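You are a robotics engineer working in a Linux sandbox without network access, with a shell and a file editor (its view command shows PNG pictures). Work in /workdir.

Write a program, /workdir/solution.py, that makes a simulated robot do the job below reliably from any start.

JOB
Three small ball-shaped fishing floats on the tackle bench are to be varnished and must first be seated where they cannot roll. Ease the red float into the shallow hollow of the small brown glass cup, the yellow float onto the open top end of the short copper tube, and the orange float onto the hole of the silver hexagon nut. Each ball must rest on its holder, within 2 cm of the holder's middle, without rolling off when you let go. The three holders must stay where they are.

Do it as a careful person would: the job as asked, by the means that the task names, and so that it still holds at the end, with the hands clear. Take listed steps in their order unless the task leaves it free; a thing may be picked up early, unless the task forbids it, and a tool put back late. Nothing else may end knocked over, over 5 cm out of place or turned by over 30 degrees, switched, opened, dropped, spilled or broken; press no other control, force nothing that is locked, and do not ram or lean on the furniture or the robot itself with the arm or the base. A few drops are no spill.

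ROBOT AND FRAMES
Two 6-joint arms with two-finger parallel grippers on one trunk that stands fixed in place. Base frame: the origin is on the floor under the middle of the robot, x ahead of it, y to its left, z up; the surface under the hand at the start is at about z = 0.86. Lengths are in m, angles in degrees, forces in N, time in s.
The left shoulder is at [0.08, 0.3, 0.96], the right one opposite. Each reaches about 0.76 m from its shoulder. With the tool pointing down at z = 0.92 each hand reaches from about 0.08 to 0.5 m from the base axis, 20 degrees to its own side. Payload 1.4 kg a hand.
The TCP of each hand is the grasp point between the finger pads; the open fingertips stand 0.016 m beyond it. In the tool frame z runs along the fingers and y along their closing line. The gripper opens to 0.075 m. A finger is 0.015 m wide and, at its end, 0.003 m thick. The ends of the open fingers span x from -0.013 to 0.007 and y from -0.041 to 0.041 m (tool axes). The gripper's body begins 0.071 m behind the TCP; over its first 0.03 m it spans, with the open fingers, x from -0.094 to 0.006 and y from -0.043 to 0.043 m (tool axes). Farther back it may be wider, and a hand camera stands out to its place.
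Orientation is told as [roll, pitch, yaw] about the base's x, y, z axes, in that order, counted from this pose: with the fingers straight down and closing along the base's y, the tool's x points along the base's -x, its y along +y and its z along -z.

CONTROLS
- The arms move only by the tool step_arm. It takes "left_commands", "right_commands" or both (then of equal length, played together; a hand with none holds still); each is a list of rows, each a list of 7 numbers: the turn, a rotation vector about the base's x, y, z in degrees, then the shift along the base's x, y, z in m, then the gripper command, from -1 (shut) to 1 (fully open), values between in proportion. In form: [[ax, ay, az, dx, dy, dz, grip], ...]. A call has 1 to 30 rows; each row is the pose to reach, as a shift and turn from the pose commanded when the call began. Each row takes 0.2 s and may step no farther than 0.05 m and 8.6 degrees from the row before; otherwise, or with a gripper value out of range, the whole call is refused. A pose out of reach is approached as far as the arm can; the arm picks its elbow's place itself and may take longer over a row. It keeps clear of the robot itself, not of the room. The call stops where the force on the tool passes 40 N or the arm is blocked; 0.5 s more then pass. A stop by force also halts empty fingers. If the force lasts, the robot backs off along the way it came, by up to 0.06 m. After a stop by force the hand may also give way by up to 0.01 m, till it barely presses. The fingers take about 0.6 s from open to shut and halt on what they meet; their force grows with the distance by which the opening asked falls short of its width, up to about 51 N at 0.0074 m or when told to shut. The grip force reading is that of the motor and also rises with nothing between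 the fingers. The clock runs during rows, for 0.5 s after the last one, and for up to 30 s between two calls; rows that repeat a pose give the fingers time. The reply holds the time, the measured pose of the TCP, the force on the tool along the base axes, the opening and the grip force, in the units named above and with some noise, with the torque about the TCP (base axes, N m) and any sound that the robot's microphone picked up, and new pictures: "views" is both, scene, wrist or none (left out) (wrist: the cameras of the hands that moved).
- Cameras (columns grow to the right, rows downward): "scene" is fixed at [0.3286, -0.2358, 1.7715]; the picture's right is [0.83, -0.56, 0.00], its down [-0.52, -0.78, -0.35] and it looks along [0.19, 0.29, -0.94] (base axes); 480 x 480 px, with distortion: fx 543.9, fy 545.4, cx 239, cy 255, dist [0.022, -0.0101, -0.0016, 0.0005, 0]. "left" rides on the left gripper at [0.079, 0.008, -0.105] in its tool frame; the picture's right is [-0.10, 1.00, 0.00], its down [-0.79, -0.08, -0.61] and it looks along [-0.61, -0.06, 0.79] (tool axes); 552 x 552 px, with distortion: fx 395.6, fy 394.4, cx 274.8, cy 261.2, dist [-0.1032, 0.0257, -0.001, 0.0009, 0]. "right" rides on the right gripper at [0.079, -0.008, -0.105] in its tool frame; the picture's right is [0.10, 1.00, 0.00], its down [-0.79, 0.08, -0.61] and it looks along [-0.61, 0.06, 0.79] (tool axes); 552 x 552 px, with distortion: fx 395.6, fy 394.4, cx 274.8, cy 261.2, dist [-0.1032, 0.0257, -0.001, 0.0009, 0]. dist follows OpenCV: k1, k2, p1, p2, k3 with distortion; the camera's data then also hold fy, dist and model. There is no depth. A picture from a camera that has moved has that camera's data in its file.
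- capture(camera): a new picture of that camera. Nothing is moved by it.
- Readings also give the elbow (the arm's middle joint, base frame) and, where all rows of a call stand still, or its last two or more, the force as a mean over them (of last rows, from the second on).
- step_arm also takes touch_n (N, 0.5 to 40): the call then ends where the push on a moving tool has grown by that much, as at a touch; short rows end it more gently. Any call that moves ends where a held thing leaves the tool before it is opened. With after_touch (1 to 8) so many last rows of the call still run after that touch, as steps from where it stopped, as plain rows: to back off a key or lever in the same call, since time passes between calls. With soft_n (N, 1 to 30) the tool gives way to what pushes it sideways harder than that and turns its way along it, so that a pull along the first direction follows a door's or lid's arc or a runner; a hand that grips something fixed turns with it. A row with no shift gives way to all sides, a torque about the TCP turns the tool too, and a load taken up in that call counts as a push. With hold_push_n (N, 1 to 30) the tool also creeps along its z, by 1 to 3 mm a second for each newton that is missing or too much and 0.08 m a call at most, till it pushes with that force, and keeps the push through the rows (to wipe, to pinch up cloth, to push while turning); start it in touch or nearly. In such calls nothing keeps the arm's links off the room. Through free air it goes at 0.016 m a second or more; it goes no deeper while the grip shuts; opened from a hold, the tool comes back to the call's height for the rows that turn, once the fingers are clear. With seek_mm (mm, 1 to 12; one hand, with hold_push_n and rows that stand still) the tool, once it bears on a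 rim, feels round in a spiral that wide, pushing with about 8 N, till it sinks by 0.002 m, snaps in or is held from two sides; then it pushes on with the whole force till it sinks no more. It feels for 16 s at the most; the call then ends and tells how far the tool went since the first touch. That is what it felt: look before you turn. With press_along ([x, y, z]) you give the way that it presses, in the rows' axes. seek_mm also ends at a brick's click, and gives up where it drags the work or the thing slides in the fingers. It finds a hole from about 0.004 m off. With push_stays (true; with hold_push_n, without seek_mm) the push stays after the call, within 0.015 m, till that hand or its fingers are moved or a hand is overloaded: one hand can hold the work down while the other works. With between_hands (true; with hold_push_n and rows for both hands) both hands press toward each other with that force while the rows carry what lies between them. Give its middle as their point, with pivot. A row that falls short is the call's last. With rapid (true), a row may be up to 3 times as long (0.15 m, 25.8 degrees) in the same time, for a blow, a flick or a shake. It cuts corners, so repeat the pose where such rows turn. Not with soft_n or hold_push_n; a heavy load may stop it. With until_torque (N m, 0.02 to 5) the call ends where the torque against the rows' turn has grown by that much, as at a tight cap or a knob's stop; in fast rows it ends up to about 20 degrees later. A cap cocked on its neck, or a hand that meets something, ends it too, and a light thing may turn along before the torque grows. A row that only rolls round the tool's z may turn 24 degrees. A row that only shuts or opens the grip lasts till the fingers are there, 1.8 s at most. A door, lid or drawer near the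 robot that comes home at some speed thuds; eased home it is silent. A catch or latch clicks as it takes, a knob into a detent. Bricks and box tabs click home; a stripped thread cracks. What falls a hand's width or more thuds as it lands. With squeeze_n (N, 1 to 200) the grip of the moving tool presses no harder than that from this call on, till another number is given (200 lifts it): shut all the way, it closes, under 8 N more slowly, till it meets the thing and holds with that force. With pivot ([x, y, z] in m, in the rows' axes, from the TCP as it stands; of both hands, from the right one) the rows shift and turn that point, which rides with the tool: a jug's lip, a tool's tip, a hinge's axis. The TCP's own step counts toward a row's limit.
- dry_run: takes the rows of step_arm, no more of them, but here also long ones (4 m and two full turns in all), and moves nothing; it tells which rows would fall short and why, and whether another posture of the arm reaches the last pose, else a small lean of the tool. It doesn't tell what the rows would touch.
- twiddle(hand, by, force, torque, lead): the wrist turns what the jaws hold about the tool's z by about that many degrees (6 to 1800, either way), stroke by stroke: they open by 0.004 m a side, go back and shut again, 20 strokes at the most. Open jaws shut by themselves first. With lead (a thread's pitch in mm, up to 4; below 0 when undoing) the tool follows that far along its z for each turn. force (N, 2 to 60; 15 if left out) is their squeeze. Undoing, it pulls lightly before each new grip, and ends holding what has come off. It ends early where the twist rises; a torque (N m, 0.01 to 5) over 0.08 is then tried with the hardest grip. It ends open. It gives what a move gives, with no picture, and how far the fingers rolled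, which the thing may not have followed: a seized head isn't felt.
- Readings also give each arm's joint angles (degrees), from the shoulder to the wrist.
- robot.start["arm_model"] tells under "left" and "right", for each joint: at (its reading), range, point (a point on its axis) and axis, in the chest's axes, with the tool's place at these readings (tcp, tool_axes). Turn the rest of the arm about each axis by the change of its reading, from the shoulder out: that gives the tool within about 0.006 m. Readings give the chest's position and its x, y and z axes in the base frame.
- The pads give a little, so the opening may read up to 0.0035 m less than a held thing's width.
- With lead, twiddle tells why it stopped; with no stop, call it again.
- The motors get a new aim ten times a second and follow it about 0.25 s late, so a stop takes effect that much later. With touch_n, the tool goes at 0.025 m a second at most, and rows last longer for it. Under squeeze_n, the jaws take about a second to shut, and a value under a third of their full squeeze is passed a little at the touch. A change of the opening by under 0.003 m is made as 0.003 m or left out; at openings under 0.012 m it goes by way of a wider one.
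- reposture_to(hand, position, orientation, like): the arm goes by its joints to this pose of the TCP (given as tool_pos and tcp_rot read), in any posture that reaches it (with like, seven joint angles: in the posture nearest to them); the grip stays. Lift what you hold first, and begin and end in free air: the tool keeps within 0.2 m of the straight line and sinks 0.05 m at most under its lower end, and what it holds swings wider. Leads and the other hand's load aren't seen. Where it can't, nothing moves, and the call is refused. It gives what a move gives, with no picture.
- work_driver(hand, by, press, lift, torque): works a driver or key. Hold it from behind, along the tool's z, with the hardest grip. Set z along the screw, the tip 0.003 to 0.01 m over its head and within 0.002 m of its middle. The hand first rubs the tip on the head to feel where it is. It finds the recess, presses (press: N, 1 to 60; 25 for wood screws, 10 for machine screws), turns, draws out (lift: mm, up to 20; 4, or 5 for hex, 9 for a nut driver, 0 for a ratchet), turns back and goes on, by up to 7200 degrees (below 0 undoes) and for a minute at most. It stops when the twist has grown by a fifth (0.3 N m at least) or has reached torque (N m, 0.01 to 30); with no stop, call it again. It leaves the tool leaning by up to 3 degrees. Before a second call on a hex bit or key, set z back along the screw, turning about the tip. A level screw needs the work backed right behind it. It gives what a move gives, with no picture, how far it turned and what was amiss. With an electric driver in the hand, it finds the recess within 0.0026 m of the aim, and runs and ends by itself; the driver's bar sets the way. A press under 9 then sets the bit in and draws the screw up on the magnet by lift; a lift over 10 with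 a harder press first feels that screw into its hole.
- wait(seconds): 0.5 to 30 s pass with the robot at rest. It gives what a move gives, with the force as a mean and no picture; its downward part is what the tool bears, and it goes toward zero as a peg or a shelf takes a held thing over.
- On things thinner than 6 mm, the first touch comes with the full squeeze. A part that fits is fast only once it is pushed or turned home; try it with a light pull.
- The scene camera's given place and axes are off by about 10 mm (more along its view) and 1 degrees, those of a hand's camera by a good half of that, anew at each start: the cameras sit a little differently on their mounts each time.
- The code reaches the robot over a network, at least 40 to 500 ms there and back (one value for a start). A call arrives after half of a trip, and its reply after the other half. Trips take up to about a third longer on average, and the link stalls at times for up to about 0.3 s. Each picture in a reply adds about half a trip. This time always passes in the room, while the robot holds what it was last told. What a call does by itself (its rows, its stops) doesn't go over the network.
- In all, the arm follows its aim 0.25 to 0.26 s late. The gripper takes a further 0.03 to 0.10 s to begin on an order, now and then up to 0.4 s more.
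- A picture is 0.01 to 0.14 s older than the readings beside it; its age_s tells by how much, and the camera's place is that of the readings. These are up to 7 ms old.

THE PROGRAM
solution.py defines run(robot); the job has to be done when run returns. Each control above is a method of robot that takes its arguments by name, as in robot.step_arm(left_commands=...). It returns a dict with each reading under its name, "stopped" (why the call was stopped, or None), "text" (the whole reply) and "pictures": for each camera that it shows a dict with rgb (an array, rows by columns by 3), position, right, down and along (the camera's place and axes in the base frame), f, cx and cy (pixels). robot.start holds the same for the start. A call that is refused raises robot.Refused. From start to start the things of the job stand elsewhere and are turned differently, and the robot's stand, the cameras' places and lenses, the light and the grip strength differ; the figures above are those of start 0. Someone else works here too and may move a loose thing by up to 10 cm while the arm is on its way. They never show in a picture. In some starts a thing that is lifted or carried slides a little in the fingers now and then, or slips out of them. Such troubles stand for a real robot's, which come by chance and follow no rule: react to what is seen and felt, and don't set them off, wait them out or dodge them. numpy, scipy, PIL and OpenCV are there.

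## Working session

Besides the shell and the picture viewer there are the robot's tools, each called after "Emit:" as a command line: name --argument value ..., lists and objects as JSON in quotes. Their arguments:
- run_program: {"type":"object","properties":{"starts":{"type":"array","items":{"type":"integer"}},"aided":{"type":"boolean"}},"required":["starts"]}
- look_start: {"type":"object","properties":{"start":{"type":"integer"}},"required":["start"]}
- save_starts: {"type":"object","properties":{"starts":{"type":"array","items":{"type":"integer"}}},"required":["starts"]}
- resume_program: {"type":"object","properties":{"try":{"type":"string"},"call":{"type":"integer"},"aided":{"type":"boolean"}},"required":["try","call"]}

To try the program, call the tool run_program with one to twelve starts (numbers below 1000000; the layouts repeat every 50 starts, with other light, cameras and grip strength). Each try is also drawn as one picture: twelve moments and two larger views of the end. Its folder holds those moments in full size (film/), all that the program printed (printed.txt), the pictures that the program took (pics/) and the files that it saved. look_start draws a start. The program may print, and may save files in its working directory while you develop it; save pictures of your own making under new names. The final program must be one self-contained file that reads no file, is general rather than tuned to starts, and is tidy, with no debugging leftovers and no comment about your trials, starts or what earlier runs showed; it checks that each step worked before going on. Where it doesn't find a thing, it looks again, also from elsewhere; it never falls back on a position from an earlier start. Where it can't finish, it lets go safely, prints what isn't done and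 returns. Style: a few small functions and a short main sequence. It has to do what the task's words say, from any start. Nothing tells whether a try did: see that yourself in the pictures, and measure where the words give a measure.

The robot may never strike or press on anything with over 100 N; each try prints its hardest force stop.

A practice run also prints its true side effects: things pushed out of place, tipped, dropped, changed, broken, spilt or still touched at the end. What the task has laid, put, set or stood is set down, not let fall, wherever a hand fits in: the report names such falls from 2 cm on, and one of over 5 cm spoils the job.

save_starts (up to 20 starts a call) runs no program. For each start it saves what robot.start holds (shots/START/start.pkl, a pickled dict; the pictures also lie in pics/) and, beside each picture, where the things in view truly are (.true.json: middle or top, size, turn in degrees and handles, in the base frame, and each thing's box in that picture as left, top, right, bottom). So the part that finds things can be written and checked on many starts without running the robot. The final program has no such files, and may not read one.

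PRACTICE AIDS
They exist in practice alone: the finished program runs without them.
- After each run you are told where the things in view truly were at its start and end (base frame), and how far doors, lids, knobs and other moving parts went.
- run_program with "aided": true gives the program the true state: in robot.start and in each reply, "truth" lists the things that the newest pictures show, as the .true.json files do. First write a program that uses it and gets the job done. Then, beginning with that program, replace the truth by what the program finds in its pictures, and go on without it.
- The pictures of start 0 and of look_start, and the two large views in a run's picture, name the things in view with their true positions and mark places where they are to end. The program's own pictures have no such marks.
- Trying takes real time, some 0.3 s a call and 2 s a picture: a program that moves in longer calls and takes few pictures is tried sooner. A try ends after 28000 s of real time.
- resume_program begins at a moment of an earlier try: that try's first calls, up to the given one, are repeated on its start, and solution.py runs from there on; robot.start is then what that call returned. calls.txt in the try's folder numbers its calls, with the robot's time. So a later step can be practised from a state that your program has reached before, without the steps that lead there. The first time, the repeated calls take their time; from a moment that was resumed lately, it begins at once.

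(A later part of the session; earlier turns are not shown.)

Emit:
run_program --starts '[1040,1041,1042,1043,1044,1045,1046,1047,1048,1049]'

```text
start 1040: the program ran to its end; ended at 170 s after 69 calls; force stops 0; side effects: none; picture: runs/050_start1040/film.png
truly, at the start (base frame, m): bobber middle [0.495, 0.018, 0.876], turned -29.0 degrees; copper coupler middle [0.7, 0.14, 0.877], turned 30.0 degrees; bobber middle [0.418, -0.029, 0.876], turned -116.0 degrees; caster cup middle [0.623, -0.001, 0.866], turned 1.0 degrees; bobber middle [0.418, -0.198, 0.876], turned -156.0 degrees; hex nut middle [0.746, -0.235, 0.865], turned 102.0 degrees; reel cloth middle [0.47, -0.36, 0.86], its own corners [[0.563, -0.457, 0.86], [0.556, -0.257, 0.86], [0.377, -0.263, 0.86], [0.384, -0.463, 0.86]], 100% lying open; paint brush middle [0.47, 0.23, 0.868], turned 90.0 degrees; sanding block middle [0.51, 0.45, 0.875], turned 90.0 degrees; middle top tackle chest drawer middle [0.615, 0.305, 0.702], slid to 0.0 (shut 0.0, open 0.385); spooler crank middle [0.67, 0.366, 0.977], turned to 0.0 degrees (shut 0.0, open 360.0); varnish tin middle [0.72, -0.31, 0.895], turned 0.0 degrees; right top tackle chest drawer middle [0.614, -0.109, 0.703], slid to 0.0 (shut 0.0, open 0.385); middle second tackle chest drawer middle [0.615, 0.305, 0.517], slid to 0.0 (shut 0.0, open 0.385); dock sign middle [0.47, -0.73, 0.88], turned -90.0 degrees; battery pack middle [0.82, -0.19, 0.905], turned 0.0 degrees
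truly, at the end (base frame, m): bobber middle [0.701, 0.14, 0.91], turned 3.0 degrees; copper coupler middle [0.7, 0.14, 0.877], turned 30.0 degrees; bobber middle [0.623, -0.004, 0.888], turned -129.0 degrees; caster cup middle [0.623, -0.001, 0.866], turned 1.0 degrees; bobber middle [0.744, -0.237, 0.886], turned -179.0 degrees; hex nut middle [0.746, -0.235, 0.865], turned 102.0 degrees; reel cloth middle [0.47, -0.36, 0.86], its own corners [[0.563, -0.457, 0.86], [0.556, -0.257, 0.86], [0.377, -0.263, 0.86], [0.384, -0.463, 0.86]], 100% lying open; sanding block middle [0.51, 0.45, 0.875], turned 90.0 degrees; paint brush middle [0.47, 0.23, 0.868], turned 90.0 degrees; dock sign middle [0.47, -0.73, 0.88], turned -90.0 degrees; spooler crank middle [0.67, 0.366, 0.977], turned to 0.0 degrees (shut 0.0, open 360.0)
truly, parts that move: middle top tackle chest drawer slides from 0 (shut) to 385 (open) mm: 0 at the start, 0 to 0 on the way, 0 at the end; spooler crank turns from 0 (shut) to 360 (open) degrees: 0 at the start, 0 to 0 on the way, 0 at the end; right top tackle chest drawer slides from 0 (shut) to 385 (open) mm: 0 at the start, 0 to 0 on the way, 0 at the end; middle second tackle chest drawer slides from 0 (shut) to 385 (open) mm: 0 at the start, 0 to 0 on the way, 0 at the end; aerator switch turns from 0 (shut) to 50 (open) degrees: -0 at the start, -0 to -0 on the way, -0 at the end; dock lamp switch turns from 0 (shut) to 50 (open) degrees: -0 at the start, -0 to -0 on the way, -0 at the end; charger switch turns from 0 (shut) to 50 (open) degrees: -0 at the start, -0 to -0 on the way, -0 at the end; right second tackle chest drawer slides from 0 (shut) to 385 (open) mm: 0 at the start, 0 to 0 on the way, 0 at the end
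The red float rests on the cup.
The yellow float rests on the tube.
The orange float rests on the nut.

start 1041: the program ran to its end; ended at 243 s after 94 calls; force stops 0; side effects: none; picture: runs/050_start1041/film.png
truly, at the start (base frame, m): bobber middle [0.497, -0.064, 0.876], turned 22.0 degrees; copper coupler middle [0.568, 0.187, 0.877], turned -51.0 degrees; bobber middle [0.566, -0.056, 0.876], turned 169.0 degrees; caster cup middle [0.696, 0.014, 0.866], turned 114.0 degrees; bobber middle [0.376, -0.241, 0.876], turned 64.0 degrees; hex nut middle [0.67, -0.236, 0.865], turned 150.0 degrees; reel cloth middle [0.47, -0.41, 0.86], its own corners [[0.563, -0.507, 0.86], [0.556, -0.307, 0.86], [0.377, -0.313, 0.86], [0.384, -0.513, 0.86]], 100% lying open; paint brush middle [0.43, 0.209, 0.868], turned 90.0 degrees; sanding block middle [0.47, 0.429, 0.875], turned 90.0 degrees; varnish tin middle [0.68, -0.331, 0.895], turned 0.0 degrees; right top tackle chest drawer middle [0.614, -0.159, 0.703], slid to 0.0 (shut 0.0, open 0.385); middle top tackle chest drawer middle [0.615, 0.255, 0.702], slid to 0.0 (shut 0.0, open 0.385); spooler crank middle [0.67, 0.316, 0.977], turned to 0.0 degrees (shut 0.0, open 360.0); dock lamp switch middle [0.795, -0.431, 0.938], turned to -0.0 degrees (shut 0.0, open 50.0); battery pack middle [0.82, -0.24, 0.905], turned 0.0 degrees; charger switch middle [0.75, -0.04, 0.879], turned to -0.0 degrees (shut 0.0, open 50.0)
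truly, at the end (base frame, m): bobber middle [0.569, 0.189, 0.91], turned 49.0 degrees; copper coupler middle [0.568, 0.187, 0.877], turned -51.0 degrees; bobber middle [0.697, 0.013, 0.888], turned -110.0 degrees; caster cup middle [0.696, 0.014, 0.866], turned 114.0 degrees; bobber middle [0.669, -0.236, 0.886], turned 67.0 degrees; hex nut middle [0.67, -0.236, 0.865], turned 150.0 degrees; sanding block middle [0.47, 0.429, 0.875], turned 90.0 degrees; reel cloth middle [0.47, -0.41, 0.86], its own corners [[0.563, -0.507, 0.86], [0.556, -0.307, 0.86], [0.377, -0.313, 0.86], [0.384, -0.513, 0.86]], 100% lying open; paint brush middle [0.43, 0.209, 0.868], turned 90.0 degrees; spooler crank middle [0.67, 0.316, 0.977], turned to 0.0 degrees (shut 0.0, open 360.0); dock sign middle [0.47, -0.78, 0.88], turned -90.0 degrees; varnish tin middle [0.68, -0.331, 0.895], turned 0.0 degrees
truly, parts that move: right top tackle chest drawer slides from 0 (shut) to 385 (open) mm: 0 at the start, 0 to 0 on the way, 0 at the end; middle top tackle chest drawer slides from 0 (shut) to 385 (open) mm: 0 at the start, 0 to 0 on the way, 0 at the end; spooler crank turns from 0 (shut) to 360 (open) degrees: 0 at the start, 0 to 0 on the way, 0 at the end; dock lamp switch turns from 0 (shut) to 50 (open) degrees: -0 at the start, -0 to -0 on the way, -0 at the end; charger switch turns from 0 (shut) to 50 (open) degrees: -0 at the start, -0 to -0 on the way, -0 at the end; right second tackle chest drawer slides from 0 (shut) to 385 (open) mm: 0 at the start, 0 to 0 on the way, 0 at the end; middle second tackle chest drawer slides from 0 (shut) to 385 (open) mm: 0 at the start, 0 to 0 on the way, 0 at the end
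Setback: the left hand's camera does not see the cup
The red float rests on the cup.
The yellow float rests on the tube.
The orange float rests on the nut.

start 1042: the program ran to its end; ended at 218 s after 76 calls; force stops 0; side effects: none; picture: runs/050_start1042/film.png
truly, at the start (base frame, m): bobber middle [0.453, -0.047, 0.876], turned 104.0 degrees; copper coupler middle [0.571, 0.118, 0.877], turned -36.0 degrees; bobber middle [0.413, -0.156, 0.876], turned -114.0 degrees; caster cup middle [0.623, 0.033, 0.866], turned -40.0 degrees; bobber middle [0.327, -0.187, 0.876], turned 91.0 degrees; hex nut middle [0.515, -0.231, 0.865], turned -141.0 degrees; paint brush middle [0.38, 0.185, 0.868], turned 90.0 degrees; sanding block middle [0.42, 0.405, 0.875], turned 90.0 degrees; reel cloth middle [0.42, -0.46, 0.86], its own corners [[0.513, -0.557, 0.86], [0.506, -0.357, 0.86], [0.327, -0.363, 0.86], [0.334, -0.563, 0.86]], 100% lying open; varnish tin middle [0.63, -0.355, 0.895], turned 0.0 degrees; right top tackle chest drawer middle [0.564, -0.209, 0.703], slid to 0.0 (shut 0.0, open 0.385); spooler crank middle [0.62, 0.266, 0.977], turned to 0.0 degrees (shut 0.0, open 360.0); middle top tackle chest drawer middle [0.565, 0.205, 0.702], slid to 0.0 (shut 0.0, open 0.385); charger switch middle [0.7, -0.09, 0.879], turned to -0.0 degrees (shut 0.0, open 50.0); battery pack middle [0.77, -0.29, 0.905], turned 0.0 degrees; dock lamp switch middle [0.745, -0.455, 0.938], turned to -0.0 degrees (shut 0.0, open 50.0)
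truly, at the end (base frame, m): bobber middle [0.571, 0.118, 0.91], turned 134.0 degrees; copper coupler middle [0.571, 0.118, 0.877], turned -36.0 degrees; bobber middle [0.624, 0.033, 0.888], turned -126.0 degrees; caster cup middle [0.623, 0.033, 0.866], turned -40.0 degrees; bobber middle [0.514, -0.232, 0.886], turned 68.0 degrees; reel cloth middle [0.42, -0.46, 0.86], its own corners [[0.513, -0.557, 0.86], [0.506, -0.357, 0.86], [0.327, -0.363, 0.86], [0.334, -0.563, 0.86]], 100% lying open; paint brush middle [0.38, 0.185, 0.868], turned 90.0 degrees; varnish tin middle [0.63, -0.355, 0.895], turned 0.0 degrees; spooler crank middle [0.62, 0.266, 0.977], turned to 0.0 degrees (shut 0.0, open 360.0); dock sign middle [0.42, -0.83, 0.88], turned -90.0 degrees
truly, parts that move: right top tackle chest drawer slides from 0 (shut) to 385 (open) mm: 0 at the start, 0 to 0 on the way, 0 at the end; spooler crank turns from 0 (shut) to 360 (open) degrees: 0 at the start, 0 to 0 on the way, 0 at the end; middle top tackle chest drawer slides from 0 (shut) to 385 (open) mm: 0 at the start, 0 to 0 on the way, 0 at the end; charger switch turns from 0 (shut) to 50 (open) degrees: -0 at the start, -0 to -0 on the way, -0 at the end; dock lamp switch turns from 0 (shut) to 50 (open) degrees: -0 at the start, -0 to -0 on the way, -0 at the end; left top tackle chest drawer slides from 0 (shut) to 385 (open) mm: 0 at the start, 0 to 0 on the way, 0 at the end; right second tackle chest drawer slides from 0 (shut) to 385 (open) mm: 0 at the start, 0 to 0 on the way, 0 at the end
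Setback: the left hand's camera does not see the red float
The red float rests on the cup.
The yellow float rests on the tube.
The orange float rests on the nut.

start 1043: the program ran to its end; ended at 180 s after 71 calls; force stops 0; side effects: none; picture: runs/050_start1043/film.png
truly, at the start (base frame, m): bobber middle [0.487, 0.128, 0.876], turned -168.0 degrees; copper coupler middle [0.615, 0.321, 0.877], turned -68.0 degrees; bobber middle [0.388, 0.032, 0.876], turned 96.0 degrees; caster cup middle [0.714, 0.028, 0.866], turned 93.0 degrees; bobber middle [0.543, -0.162, 0.876], turned -76.0 degrees; hex nut middle [0.641, -0.08, 0.865], turned -79.0 degrees; paint brush middle [0.43, 0.341, 0.868], turned 90.0 degrees; reel cloth middle [0.47, -0.31, 0.86], its own corners [[0.563, -0.407, 0.86], [0.556, -0.207, 0.86], [0.377, -0.213, 0.86], [0.384, -0.413, 0.86]], 100% lying open; sanding block middle [0.47, 0.561, 0.875], turned 90.0 degrees; middle top tackle chest drawer middle [0.615, 0.355, 0.702], slid to 0.0 (shut 0.0, open 0.385); varnish tin middle [0.68, -0.199, 0.895], turned 0.0 degrees; spooler crank middle [0.67, 0.416, 0.977], turned to 0.0 degrees (shut 0.0, open 360.0); right top tackle chest drawer middle [0.614, -0.059, 0.703], slid to 0.0 (shut 0.0, open 0.385); dock sign middle [0.47, -0.68, 0.88], turned -90.0 degrees; dock lamp switch middle [0.795, -0.299, 0.938], turned to -0.0 degrees (shut 0.0, open 50.0); charger switch middle [0.75, 0.06, 0.879], turned to -0.0 degrees (shut 0.0, open 50.0)
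truly, at the end (base frame, m): bobber middle [0.617, 0.321, 0.91], turned -144.0 degrees; copper coupler middle [0.615, 0.321, 0.877], turned -67.0 degrees; bobber middle [0.715, 0.026, 0.888], turned 127.0 degrees; caster cup middle [0.714, 0.028, 0.866], turned 93.0 degrees; bobber middle [0.645, -0.079, 0.886], turned -72.0 degrees; paint brush middle [0.43, 0.341, 0.868], turned 90.0 degrees; sanding block middle [0.47, 0.561, 0.875], turned 90.0 degrees; reel cloth middle [0.47, -0.31, 0.86], its own corners [[0.563, -0.407, 0.86], [0.556, -0.207, 0.86], [0.377, -0.213, 0.86], [0.384, -0.413, 0.86]], 100% lying open; dock sign middle [0.47, -0.68, 0.88], turned -90.0 degrees; spooler crank middle [0.67, 0.416, 0.977], turned to 0.0 degrees (shut 0.0, open 360.0)
truly, parts that move: middle top tackle chest drawer slides from 0 (shut) to 385 (open) mm: 0 at the start, 0 to 0 on the way, 0 at the end; spooler crank turns from 0 (shut) to 360 (open) degrees: 0 at the start, 0 to 0 on the way, 0 at the end; right top tackle chest drawer slides from 0 (shut) to 385 (open) mm: 0 at the start, 0 to 0 on the way, 0 at the end; dock lamp switch turns from 0 (shut) to 50 (open) degrees: -0 at the start, -0 to -0 on the way, -0 at the end; charger switch turns from 0 (shut) to 50 (open) degrees: -0 at the start, -0 to -0 on the way, -0 at the end; aerator switch turns from 0 (shut) to 50 (open) degrees: -0 at the start, -0 to -0 on the way, -0 at the end; right second tackle chest drawer slides from 0 (shut) to 385 (open) mm: 0 at the start, 0 to 0 on the way, 0 at the end
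The red float rests on the cup.
The yellow float rests on the tube.
The orange float rests on the nut.

start 1044: the program ran to its end; ended at 164 s after 68 calls; force stops 0; side effects: none; picture: runs/050_start1044/film.png
truly, at the start (base frame, m): bobber middle [0.568, 0.019, 0.876], turned -47.0 degrees; copper coupler middle [0.722, 0.253, 0.877], turned -141.0 degrees; bobber middle [0.443, 0.035, 0.876], turned 49.0 degrees; caster cup middle [0.605, 0.129, 0.866], turned 136.0 degrees; bobber middle [0.479, -0.254, 0.876], turned 129.0 degrees; hex nut middle [0.625, -0.208, 0.865], turned -54.0 degrees; paint brush middle [0.43, 0.242, 0.868], turned 90.0 degrees; reel cloth middle [0.47, -0.41, 0.86], its own corners [[0.563, -0.507, 0.86], [0.556, -0.307, 0.86], [0.377, -0.313, 0.86], [0.384, -0.513, 0.86]], 100% lying open; sanding block middle [0.47, 0.462, 0.875], turned 90.0 degrees; varnish tin middle [0.68, -0.298, 0.895], turned 0.0 degrees; right top tackle chest drawer middle [0.614, -0.159, 0.703], slid to 0.0 (shut 0.0, open 0.385); middle top tackle chest drawer middle [0.615, 0.255, 0.702], slid to 0.0 (shut 0.0, open 0.385); spooler crank middle [0.67, 0.316, 0.977], turned to 0.0 degrees (shut 0.0, open 360.0); battery pack middle [0.82, -0.24, 0.905], turned 0.0 degrees; charger switch middle [0.75, -0.04, 0.879], turned to -0.0 degrees (shut 0.0, open 50.0); dock lamp middle [0.821, -0.369, 1.0], turned -90.0 degrees
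truly, at the end (base frame, m): bobber middle [0.722, 0.252, 0.91], turned -1.0 degrees; copper coupler middle [0.722, 0.253, 0.877], turned -141.0 degrees; bobber middle [0.606, 0.131, 0.888], turned 67.0 degrees; caster cup middle [0.605, 0.129, 0.866], turned 136.0 degrees; bobber middle [0.63, -0.209, 0.886], turned 131.0 degrees; reel cloth middle [0.47, -0.41, 0.86], its own corners [[0.563, -0.507, 0.86], [0.556, -0.307, 0.86], [0.377, -0.313, 0.86], [0.384, -0.513, 0.86]], 100% lying open; sanding block middle [0.47, 0.462, 0.875], turned 90.0 degrees; paint brush middle [0.43, 0.242, 0.868], turned 90.0 degrees; spooler crank middle [0.67, 0.316, 0.977], turned to 0.0 degrees (shut 0.0, open 360.0); dock sign middle [0.47, -0.78, 0.88], turned -90.0 degrees; varnish tin middle [0.68, -0.298, 0.895], turned 0.0 degrees
truly, parts that move: right top tackle chest drawer slides from 0 (shut) to 385 (open) mm: 0 at the start, 0 to 0 on the way, 0 at the end; middle top tackle chest drawer slides from 0 (shut) to 385 (open) mm: 0 at the start, 0 to 0 on the way, 0 at the end; spooler crank turns from 0 (shut) to 360 (open) degrees: 0 at the start, 0 to 0 on the way, 0 at the end; charger switch turns from 0 (shut) to 50 (open) degrees: -0 at the start, -0 to -0 on the way, -0 at the end; right second tackle chest drawer slides from 0 (shut) to 385 (open) mm: 0 at the start, 0 to 0 on the way, 0 at the end; dock lamp switch turns from 0 (shut) to 50 (open) degrees: -0 at the start, -0 to -0 on the way, -0 at the end
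The red float rests on the cup.
The yellow float rests on the tube.
The orange float rests on the nut.

start 1045: the program ran to its end; ended at 163 s after 69 calls; force stops 0; side effects: none; picture: runs/050_start1045/film.png
truly, at the start (base frame, m): bobber middle [0.471, 0.064, 0.876], turned -148.0 degrees; copper coupler middle [0.582, 0.166, 0.877], turned 50.0 degrees; bobber middle [0.475, -0.016, 0.876], turned -158.0 degrees; caster cup middle [0.645, 0.04, 0.866], turned 96.0 degrees; bobber middle [0.533, -0.043, 0.876], turned -127.0 degrees; hex nut middle [0.595, -0.18, 0.865], turned 40.0 degrees; reel cloth middle [0.47, -0.36, 0.86], its own corners [[0.563, -0.457, 0.86], [0.556, -0.257, 0.86], [0.377, -0.263, 0.86], [0.384, -0.463, 0.86]], 100% lying open; paint brush middle [0.516, 0.23, 0.868], turned 90.0 degrees; sanding block middle [0.556, 0.45, 0.875], turned 90.0 degrees; middle top tackle chest drawer middle [0.615, 0.305, 0.702], slid to 0.0 (shut 0.0, open 0.385); spooler crank middle [0.67, 0.366, 0.977], turned to 0.0 degrees (shut 0.0, open 360.0); right top tackle chest drawer middle [0.614, -0.109, 0.703], slid to 0.0 (shut 0.0, open 0.385); varnish tin middle [0.766, -0.31, 0.895], turned 0.0 degrees; middle second tackle chest drawer middle [0.615, 0.305, 0.517], slid to 0.0 (shut 0.0, open 0.385); battery pack middle [0.82, -0.19, 0.905], turned 0.0 degrees
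truly, at the end (base frame, m): bobber middle [0.581, 0.167, 0.91], turned -132.0 degrees; copper coupler middle [0.582, 0.166, 0.877], turned 50.0 degrees; bobber middle [0.646, 0.039, 0.888], turned -179.0 degrees; caster cup middle [0.645, 0.04, 0.866], turned 96.0 degrees; bobber middle [0.598, -0.18, 0.886], turned -150.0 degrees; reel cloth middle [0.47, -0.36, 0.86], its own corners [[0.563, -0.457, 0.86], [0.556, -0.257, 0.86], [0.377, -0.263, 0.86], [0.384, -0.463, 0.86]], 100% lying open; sanding block middle [0.556, 0.45, 0.875], turned 90.0 degrees; paint brush middle [0.516, 0.23, 0.868], turned 90.0 degrees; dock sign middle [0.47, -0.73, 0.88], turned -90.0 degrees; spooler crank middle [0.67, 0.366, 0.977], turned to 0.0 degrees (shut 0.0, open 360.0)
truly, parts that move: middle top tackle chest drawer slides from 0 (shut) to 385 (open) mm: 0 at the start, 0 to 0 on the way, 0 at the end; spooler crank turns from 0 (shut) to 360 (open) degrees: 0 at the start, 0 to 0 on the way, 0 at the end; right top tackle chest drawer slides from 0 (shut) to 385 (open) mm: 0 at the start, 0 to 0 on the way, 0 at the end; middle second tackle chest drawer slides from 0 (shut) to 385 (open) mm: 0 at the start, 0 to 0 on the way, 0 at the end; charger switch turns from 0 (shut) to 50 (open) degrees: -0 at the start, -0 to -0 on the way, -0 at the end; right second tackle chest drawer slides from 0 (shut) to 385 (open) mm: 0 at the start, 0 to 0 on the way, 0 at the end; dock lamp switch turns from 0 (shut) to 50 (open) degrees: -0 at the start, -0 to -0 on the way, -0 at the end
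The red float rests on the cup.
The yellow float rests on the tube.
The orange float rests on the nut.

start 1046: the program ran to its end; ended at 168 s after 68 calls; force stops 0; side effects: none; picture: runs/050_start1046/film.png
truly, at the start (base frame, m): bobber middle [0.359, 0.071, 0.876], turned 138.0 degrees; copper coupler middle [0.607, 0.265, 0.877], turned -31.0 degrees; bobber middle [0.46, 0.037, 0.876], turned -85.0 degrees; caster cup middle [0.517, -0.023, 0.866], turned -130.0 degrees; bobber middle [0.439, -0.228, 0.876], turned 157.0 degrees; hex nut middle [0.658, -0.082, 0.865], turned 40.0 degrees; reel cloth middle [0.42, -0.36, 0.86], its own corners [[0.513, -0.457, 0.86], [0.506, -0.257, 0.86], [0.327, -0.263, 0.86], [0.334, -0.463, 0.86]], 100% lying open; paint brush middle [0.38, 0.293, 0.868], turned 90.0 degrees; varnish tin middle [0.63, -0.247, 0.895], turned 0.0 degrees; sanding block middle [0.42, 0.513, 0.875], turned 90.0 degrees; right top tackle chest drawer middle [0.564, -0.109, 0.703], slid to 0.0 (shut 0.0, open 0.385); middle top tackle chest drawer middle [0.565, 0.305, 0.702], slid to 0.0 (shut 0.0, open 0.385); spooler crank middle [0.62, 0.366, 0.977], turned to 0.0 degrees (shut 0.0, open 360.0); reel spool middle [0.42, 0.64, 0.878], turned -90.0 degrees; battery pack middle [0.77, -0.19, 0.905], turned 0.0 degrees; dock lamp middle [0.771, -0.318, 1.0], turned -90.0 degrees
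truly, at the end (base frame, m): bobber middle [0.607, 0.265, 0.91], turned -169.0 degrees; copper coupler middle [0.607, 0.265, 0.877], turned -31.0 degrees; bobber middle [0.521, -0.025, 0.888], turned -87.0 degrees; caster cup middle [0.517, -0.023, 0.866], turned -130.0 degrees; bobber middle [0.659, -0.082, 0.886], turned -173.0 degrees; sanding block middle [0.42, 0.513, 0.875], turned 90.0 degrees; paint brush middle [0.38, 0.293, 0.868], turned 90.0 degrees; reel cloth middle [0.42, -0.36, 0.86], its own corners [[0.513, -0.457, 0.86], [0.506, -0.257, 0.86], [0.327, -0.263, 0.86], [0.334, -0.463, 0.86]], 100% lying open; reel spool middle [0.42, 0.64, 0.878], turned -90.0 degrees; spooler crank middle [0.62, 0.366, 0.977], turned to 0.0 degrees (shut 0.0, open 360.0); dock sign middle [0.42, -0.73, 0.88], turned -90.0 degrees; reel spool middle [0.42, 0.73, 0.878], turned -90.0 degrees; varnish tin middle [0.63, -0.247, 0.895], turned 0.0 degrees; aerator switch middle [0.66, -0.625, 0.891], turned to -0.0 degrees (shut 0.0, open 50.0)
truly, parts that move: right top tackle chest drawer slides from 0 (shut) to 385 (open) mm: 0 at the start, 0 to 0 on the way, 0 at the end; middle top tackle chest drawer slides from 0 (shut) to 385 (open) mm: 0 at the start, 0 to 0 on the way, 0 at the end; spooler crank turns from 0 (shut) to 360 (open) degrees: 0 at the start, 0 to 0 on the way, 0 at the end; aerator switch turns from 0 (shut) to 50 (open) degrees: -0 at the start, -0 to -0 on the way, -0 at the end; charger switch turns from 0 (shut) to 50 (open) degrees: -0 at the start, -0 to -0 on the way, -0 at the end; right second tackle chest drawer slides from 0 (shut) to 385 (open) mm: 0 at the start, 0 to 0 on the way, 0 at the end; middle second tackle chest drawer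 slides from 0 (shut) to 385 (open) mm: 0 at the start, 0 to 0 on the way, 0 at the end; dock lamp switch turns from 0 (shut) to 50 (open) degrees: -0 at the start, -0 to -0 on the way, -0 at the end
The red float rests on the cup.
The yellow float rests on the tube.
The orange float rests on the nut.

start 1047: the program ran to its end; ended at 165 s after 69 calls; force stops 0; side effects: none; picture: runs/050_start1047/film.png
truly, at the start (base frame, m): bobber middle [0.472, -0.018, 0.876], turned -136.0 degrees; copper coupler middle [0.659, 0.297, 0.877], turned -135.0 degrees; bobber middle [0.405, -0.026, 0.876], turned -61.0 degrees; caster cup middle [0.611, -0.086, 0.866], turned -13.0 degrees; bobber middle [0.44, -0.193, 0.876], turned 136.0 degrees; hex nut middle [0.561, -0.234, 0.865], turned 74.0 degrees; reel cloth middle [0.42, -0.36, 0.86], its own corners [[0.513, -0.457, 0.86], [0.506, -0.257, 0.86], [0.327, -0.263, 0.86], [0.334, -0.463, 0.86]], 100% lying open; paint brush middle [0.414, 0.23, 0.868], turned 90.0 degrees; sanding block middle [0.454, 0.45, 0.875], turned 90.0 degrees; varnish tin middle [0.664, -0.31, 0.895], turned 0.0 degrees; middle top tackle chest drawer middle [0.565, 0.305, 0.702], slid to 0.0 (shut 0.0, open 0.385); right top tackle chest drawer middle [0.564, -0.109, 0.703], slid to 0.0 (shut 0.0, open 0.385); spooler crank middle [0.62, 0.366, 0.977], turned to 0.0 degrees (shut 0.0, open 360.0); battery pack middle [0.77, -0.19, 0.905], turned 0.0 degrees; dock lamp switch middle [0.779, -0.41, 0.938], turned to -0.0 degrees (shut 0.0, open 50.0); dock lamp middle [0.805, -0.381, 1.0], turned -90.0 degrees
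truly, at the end (base frame, m): bobber middle [0.66, 0.297, 0.91], turned -58.0 degrees; copper coupler middle [0.659, 0.297, 0.877], turned -135.0 degrees; bobber middle [0.612, -0.087, 0.888], turned -79.0 degrees; caster cup middle [0.611, -0.086, 0.866], turned -13.0 degrees; bobber middle [0.564, -0.234, 0.886], turned 128.0 degrees; hex nut middle [0.561, -0.234, 0.865], turned 74.0 degrees; sanding block middle [0.454, 0.45, 0.875], turned 90.0 degrees; reel cloth middle [0.42, -0.36, 0.86], its own corners [[0.513, -0.457, 0.86], [0.506, -0.257, 0.86], [0.327, -0.263, 0.86], [0.334, -0.463, 0.86]], 100% lying open; paint brush middle [0.414, 0.23, 0.868], turned 90.0 degrees; spooler crank middle [0.62, 0.366, 0.977], turned to 0.0 degrees (shut 0.0, open 360.0); dock sign middle [0.42, -0.73, 0.88], turned -90.0 degrees; varnish tin middle [0.664, -0.31, 0.895], turned 0.0 degrees; aerator switch middle [0.66, -0.625, 0.891], turned to -0.0 degrees (shut 0.0, open 50.0)
truly, parts that move: middle top tackle chest drawer slides from 0 (shut) to 385 (open) mm: 0 at the start, 0 to 0 on the way, 0 at the end; right top tackle chest drawer slides from 0 (shut) to 385 (open) mm: 0 at the start, 0 to 0 on the way, 0 at the end; spooler crank turns from 0 (shut) to 360 (open) degrees: 0 at the start, 0 to 0 on the way, 0 at the end; dock lamp switch turns from 0 (shut) to 50 (open) degrees: -0 at the start, -0 to -0 on the way, -0 at the end; aerator switch turns from 0 (shut) to 50 (open) degrees: -0 at the start, -0 to -0 on the way, -0 at the end; charger switch turns from 0 (shut) to 50 (open) degrees: -0 at the start, -0 to -0 on the way, -0 at the end; right second tackle chest drawer slides from 0 (shut) to 385 (open) mm: 0 at the start, 0 to 0 on the way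, 0 at the end; middle second tackle chest drawer slides from 0 (shut) to 385 (open) mm: 0 at the start, 0 to 0 on the way, 0 at the end
The red float rests on the cup.
The yellow float rests on the tube.
The orange float rests on the nut.

start 1048: the program ran to its end; ended at 160 s after 56 calls; force stops 0; side effects: none; picture: runs/050_start1048/film.png
truly, at the start (base frame, m): bobber middle [0.562, 0.078, 0.876], turned -173.0 degrees; copper coupler middle [0.651, 0.188, 0.877], turned -29.0 degrees; bobber middle [0.491, -0.072, 0.876], turned 119.0 degrees; caster cup middle [0.803, -0.069, 0.866], turned 96.0 degrees; bobber middle [0.485, -0.152, 0.876], turned -139.0 degrees; hex nut middle [0.616, -0.193, 0.865], turned 51.0 degrees; reel cloth middle [0.47, -0.31, 0.86], its own corners [[0.563, -0.407, 0.86], [0.556, -0.207, 0.86], [0.377, -0.213, 0.86], [0.384, -0.413, 0.86]], 100% lying open; paint brush middle [0.512, 0.28, 0.868], turned 90.0 degrees; sanding block middle [0.552, 0.5, 0.875], turned 90.0 degrees; middle top tackle chest drawer middle [0.615, 0.355, 0.702], slid to 0.0 (shut 0.0, open 0.385); varnish tin middle [0.762, -0.26, 0.895], turned 0.0 degrees; right top tackle chest drawer middle [0.614, -0.059, 0.703], slid to 0.0 (shut 0.0, open 0.385); dock sign middle [0.47, -0.68, 0.88], turned -90.0 degrees; aerator switch middle [0.71, -0.575, 0.891], turned to -0.0 degrees (shut 0.0, open 50.0); charger switch middle [0.75, 0.06, 0.879], turned to -0.0 degrees (shut 0.0, open 50.0); middle second tackle chest drawer middle [0.615, 0.355, 0.517], slid to 0.0 (shut 0.0, open 0.385)
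truly, at the end (base frame, m): bobber middle [0.649, 0.186, 0.91], turned -150.0 degrees; copper coupler middle [0.651, 0.188, 0.877], turned -29.0 degrees; bobber middle [0.491, -0.072, 0.876], turned 119.0 degrees; caster cup middle [0.803, -0.069, 0.866], turned 96.0 degrees; bobber middle [0.616, -0.195, 0.886], turned -150.0 degrees; hex nut middle [0.616, -0.193, 0.865], turned 51.0 degrees; reel cloth middle [0.47, -0.31, 0.86], its own corners [[0.563, -0.407, 0.86], [0.556, -0.207, 0.86], [0.377, -0.213, 0.86], [0.384, -0.413, 0.86]], 100% lying open; paint brush middle [0.512, 0.28, 0.868], turned 90.0 degrees; dock sign middle [0.47, -0.68, 0.88], turned -90.0 degrees
truly, parts that move: middle top tackle chest drawer slides from 0 (shut) to 385 (open) mm: 0 at the start, 0 to 0 on the way, 0 at the end; right top tackle chest drawer slides from 0 (shut) to 385 (open) mm: 0 at the start, 0 to 0 on the way, 0 at the end; aerator switch turns from 0 (shut) to 50 (open) degrees: -0 at the start, -0 to -0 on the way, -0 at the end; charger switch turns from 0 (shut) to 50 (open) degrees: -0 at the start, -0 to -0 on the way, -0 at the end; middle second tackle chest drawer slides from 0 (shut) to 385 (open) mm: 0 at the start, 0 to 0 on the way, 0 at the end; spooler crank turns from 0 (shut) to 360 (open) degrees: 0 at the start, 0 to 0 on the way, 0 at the end; right second tackle chest drawer slides from 0 (shut) to 385 (open) mm: 0 at the start, 0 to 0 on the way, 0 at the end; dock lamp switch turns from 0 (shut) to 50 (open) degrees: -0 at the start, -0 to -0 on the way, -0 at the end
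Setback: the red float or its holder is out of reach
Setback: the red float or its holder is out of reach
Setback: the red float or its holder is out of reach
Setback: the red float or its holder is out of reach
Setback: the red float or its holder is out of reach
Setback: the red float or its holder is out of reach
Setback: the red float or its holder is out of reach
Setback: the red float or its holder is out of reach
The red float is NOT seated on the cup.
The yellow float rests on the tube.
The orange float rests on the nut.

start 1049: the program ran to its end; ended at 187 s after 70 calls; force stops 0; side effects: none; picture: runs/050_start1049/film.png
truly, at the start (base frame, m): bobber middle [0.523, -0.011, 0.876], turned -104.0 degrees; copper coupler middle [0.706, 0.129, 0.877], turned 151.0 degrees; bobber middle [0.387, -0.024, 0.876], turned -74.0 degrees; caster cup middle [0.695, 0.011, 0.866], turned -75.0 degrees; bobber middle [0.507, -0.127, 0.876], turned -102.0 degrees; hex nut middle [0.689, -0.195, 0.865], turned -52.0 degrees; reel cloth middle [0.47, -0.36, 0.86], its own corners [[0.563, -0.457, 0.86], [0.556, -0.257, 0.86], [0.377, -0.263, 0.86], [0.384, -0.463, 0.86]], 100% lying open; paint brush middle [0.43, 0.184, 0.868], turned 90.0 degrees; sanding block middle [0.47, 0.404, 0.875], turned 90.0 degrees; varnish tin middle [0.68, -0.356, 0.895], turned 0.0 degrees; right top tackle chest drawer middle [0.614, -0.109, 0.703], slid to 0.0 (shut 0.0, open 0.385); middle top tackle chest drawer middle [0.615, 0.305, 0.702], slid to 0.0 (shut 0.0, open 0.385); spooler crank middle [0.67, 0.366, 0.977], turned to 0.0 degrees (shut 0.0, open 360.0); battery pack middle [0.82, -0.19, 0.905], turned 0.0 degrees
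truly, at the end (base frame, m): bobber middle [0.707, 0.129, 0.91], turned -83.0 degrees; copper coupler middle [0.706, 0.129, 0.877], turned 151.0 degrees; bobber middle [0.694, 0.011, 0.888], turned -89.0 degrees; caster cup middle [0.695, 0.011, 0.866], turned -75.0 degrees; bobber middle [0.69, -0.196, 0.886], turned -113.0 degrees; sanding block middle [0.47, 0.404, 0.875], turned 90.0 degrees; reel cloth middle [0.47, -0.36, 0.86], its own corners [[0.563, -0.457, 0.86], [0.556, -0.257, 0.86], [0.377, -0.263, 0.86], [0.384, -0.463, 0.86]], 100% lying open; paint brush middle [0.43, 0.184, 0.868], turned 90.0 degrees; dock sign middle [0.47, -0.73, 0.88], turned -90.0 degrees; spooler crank middle [0.67, 0.366, 0.977], turned to 0.0 degrees (shut 0.0, open 360.0); varnish tin middle [0.68, -0.356, 0.895], turned 0.0 degrees
truly, parts that move: right top tackle chest drawer slides from 0 (shut) to 385 (open) mm: 0 at the start, 0 to 0 on the way, 0 at the end; middle top tackle chest drawer slides from 0 (shut) to 385 (open) mm: 0 at the start, 0 to 0 on the way, 0 at the end; spooler crank turns from 0 (shut) to 360 (open) degrees: 0 at the start, 0 to 0 on the way, 0 at the end; charger switch turns from 0 (shut) to 50 (open) degrees: -0 at the start, -0 to -0 on the way, -0 at the end; right second tackle chest drawer slides from 0 (shut) to 385 (open) mm: 0 at the start, 0 to 0 on the way, 0 at the end; dock lamp switch turns from 0 (shut) to 50 (open) degrees: -0 at the start, -0 to -0 on the way, -0 at the end
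The red float rests on the cup.
The yellow float rests on the tube.
The orange float rests on the nut.
```

```bash
cd /workdir && cmp solution.py dev/cand.py && echo same && wc -l solution.py && ls runs | tail -60 && grep -n "open(\|pickle\|truth\|imwrite" solution.py; for f in runs/0{45,47,48,49,50}_*/printed.txt; do echo "== $f"; cat $f; done | head -220
```

```text
same
837 solution.py
043_start99
044_start118
044_start123
044_start140
044_start173
044_start23
044_start40
044_start49
044_start99
045_start1000
045_start1001
045_start1002
045_start1003
045_start1004
045_start1005
045_start1006
045_start1007
045_start1008
045_start1009
046_start1003
047_start1010
047_start1011
047_start1012
047_start1013
047_start1014
047_start1015
047_start1016
047_start1017
047_start1018
047_start1019
048_start1020
048_start1021
048_start1022
048_start1023
048_start1024
048_start1025
048_start1026
048_start1027
048_start1028
048_start1029
049_start1030
049_start1031
049_start1032
049_start1033
049_start1034
049_start1035
049_start1036
049_start1037
049_start1038
049_start1039
050_start1040
050_start1041
050_start1042
050_start1043
050_start1044
050_start1045
050_start1046
050_start1047
050_start1048
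050_start1049
== runs/045_start1000/printed.txt
Setback: the left hand's camera does not see the red float
The red float rests on the cup.
The yellow float rests on the tube.
The orange float rests on the nut.
== runs/045_start1001/printed.txt
The red float rests on the cup.
The yellow float rests on the tube.
The orange float rests on the nut.
== runs/045_start1002/printed.txt
The red float rests on the cup.
The yellow float rests on the tube.
The orange float rests on the nut.
== runs/045_start1003/printed.txt
Setback: the left hand keeps missing the tube
The red float rests on the cup.
The yellow float rests on the tube.
The orange float rests on the nut.
== runs/045_start1004/printed.txt
The red float rests on the cup.
The yellow float rests on the tube.
The orange float rests on the nut.
== runs/045_start1005/printed.txt
Setback: the left hand's camera does not see the yellow float
The red float rests on the cup.
The yellow float rests on the tube.
The orange float rests on the nut.
== runs/045_start1006/printed.txt
Setback: the right hand's camera does not see the red float
The red float rests on the cup.
The yellow float rests on the tube.
The orange float rests on the nut.
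== runs/045_start1007/printed.txt
The red float rests on the cup.
The yellow float rests on the tube.
The orange float rests on the nut.
== runs/045_start1008/printed.txt
Setback: the red float is not where it was
The red float rests on the cup.
The yellow float rests on the tube.
The orange float rests on the nut.
== runs/045_start1009/printed.txt
The red float rests on the cup.
The yellow float rests on the tube.
The orange float rests on the nut.
== runs/047_start1010/printed.txt
The red float rests on the cup.
The yellow float rests on the tube.
The orange float rests on the nut.
== runs/047_start1011/printed.txt
The red float rests on the cup.
The yellow float rests on the tube.
The orange float rests on the nut.
== runs/047_start1012/printed.txt
Setback: the left hand's camera does not see the yellow float
The red float rests on the cup.
The yellow float rests on the tube.
The orange float rests on the nut.
== runs/047_start1013/printed.txt
The red float rests on the cup.
The yellow float rests on the tube.
The orange float rests on the nut.
== runs/047_start1014/printed.txt
The red float rests on the cup.
The yellow float rests on the tube.
The orange float rests on the nut.
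== runs/047_start1015/printed.txt
The red float rests on the cup.
The yellow float rests on the tube.
The orange float rests on the nut.
== runs/047_start1016/printed.txt
Setback: the red float slipped out of the fingers
The red float rests on the cup.
The yellow float rests on the tube.
The orange float rests on the nut.
== runs/047_start1017/printed.txt
The red float rests on the cup.
The yellow float rests on the tube.
The orange float rests on the nut.
== runs/047_start1018/printed.txt
The red float rests on the cup.
The yellow float rests on the tube.
The orange float rests on the nut.
== runs/047_start1019/printed.txt
Setback: the left hand's camera does not see the red float
The red float rests on the cup.
The yellow float rests on the tube.
The orange float rests on the nut.
== runs/048_start1020/printed.txt
The red float rests on the cup.
The yellow float rests on the tube.
The orange float rests on the nut.
== runs/048_start1021/printed.txt
The red float rests on the cup.
The yellow float rests on the tube.
The orange float rests on the nut.
== runs/048_start1022/printed.txt
Setback: the left hand's camera does not see the yellow float
The red float rests on the cup.
The yellow float rests on the tube.
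The orange float rests on the nut.
== runs/048_start1023/printed.txt
The red float rests on the cup.
The yellow float rests on the tube.
The orange float rests on the nut.
== runs/048_start1024/printed.txt
Setback: the left hand's camera does not see the yellow float
The red float rests on the cup.
The yellow float rests on the tube.
The orange float rests on the nut.
== runs/048_start1025/printed.txt
Setback: the right hand's camera does not see the red float
The red float rests on the cup.
The yellow float rests on the tube.
The orange float rests on the nut.
== runs/048_start1026/printed.txt
Setback: the right hand's camera does not see the orange float
The red float rests on the cup.
The yellow float rests on the tube.
The orange float rests on the nut.
== runs/048_start1027/printed.txt
Setback: the left hand's camera does not see the red float
The red float rests on the cup.
The yellow float rests on the tube.
The orange float rests on the nut.
== runs/048_start1028/printed.txt
The red float rests on the cup.
The yellow float rests on the tube.
The orange float rests on the nut.
== runs/048_start1029/printed.txt
The red float rests on the cup.
The yellow float rests on the tube.
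The orange float rests on the nut.
== runs/049_start1030/printed.txt
The red float rests on the cup.
The yellow float rests on the tube.
The orange float rests on the nut.
== runs/049_start1031/printed.txt
The red float rests on the cup.
The yellow float rests on the tube.
The orange float rests on the nut.
== runs/049_start1032/printed.txt
The red float rests on the cup.
The yellow float rests on the tube.
The orange float rests on the nut.
== runs/049_start1033/printed.txt
The red float rests on the cup.
The yellow float rests on the tube.
The orange float rests on the nut.
== runs/049_start1034/printed.txt
The red float rests on the cup.
The yellow float rests on the tube.
The orange float rests on the nut.
== runs/049_start1035/printed.txt
The red float rests on the cup.
The yellow float rests on the tube.
The orange float rests on the nut.
== runs/049_start1036/printed.txt
The red float rests on the cup.
The yellow float rests on the tube.
The orange float rests on the nut.
== runs/049_start1037/printed.txt
Setback: the left hand's camera does not see the red float
The red float rests on the cup.
The yellow float rests on the tube.
The orange float rests on the nut.
== runs/049_start1038/printed.txt
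Setback: the right hand's camera does not see the nut
The red float rests on the cup.
The yellow float rests on the tube.
The orange float rests on the nut.
== runs/049_start1039/printed.txt
Setback: the right hand's camera does not see the red float
The red float rests on the cup.
The yellow float rests on the tube.
The orange float rests on the nut.
== runs/050_start1040/printed.txt
The red float rests on the cup.
The yellow float rests on the tube.
The orange float rests on the nut.
== runs/050_start1041/printed.txt
Setback: the left hand's camera does not see the cup
The red float rests on the cup.
The yellow float rests on the tube.
The orange float rests on the nut.
== runs/050_start1042/printed.txt
Setback: the left hand's camera does not see the red float
The red float rests on the cup.
The yellow float rests on the tube.
The orange float rests on the nut.
== runs/050_start1043/printed.txt
The red float rests on the cup.
The yellow float rests on the tube.
The orange float rests on the nut.
== runs/050_start1044/printed.txt
The red float rests on the cup.
The yellow float rests on the tube.
The orange float rests on the nut.
== runs/050_start1045/printed.txt
The red float rests on the cup.
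The yellow float rests on the tube.
The orange float rests on the nut.
== runs/050_start1046/printed.txt
The red float rests on the cup.
The yellow float rests on the tube.
The orange float rests on the nut.
== runs/050_start1047/printed.txt
The red float rests on the cup.
The yellow float rests on the tube.
The orange float rests on the nut.
== runs/050_start1048/printed.txt
Setback: the red float or its holder is out of reach
Setback: the red float or its holder is out of reach
Setback: the red float or its holder is out of reach
Setback: the red float or its holder is out of reach
Setback: the red float or its holder is out of reach
Setback: the red float or its holder is out of reach
Setback: the red float or its holder is out of reach
Setback: the red float or its holder is out of reach
The red float is NOT seated on the cup.
```

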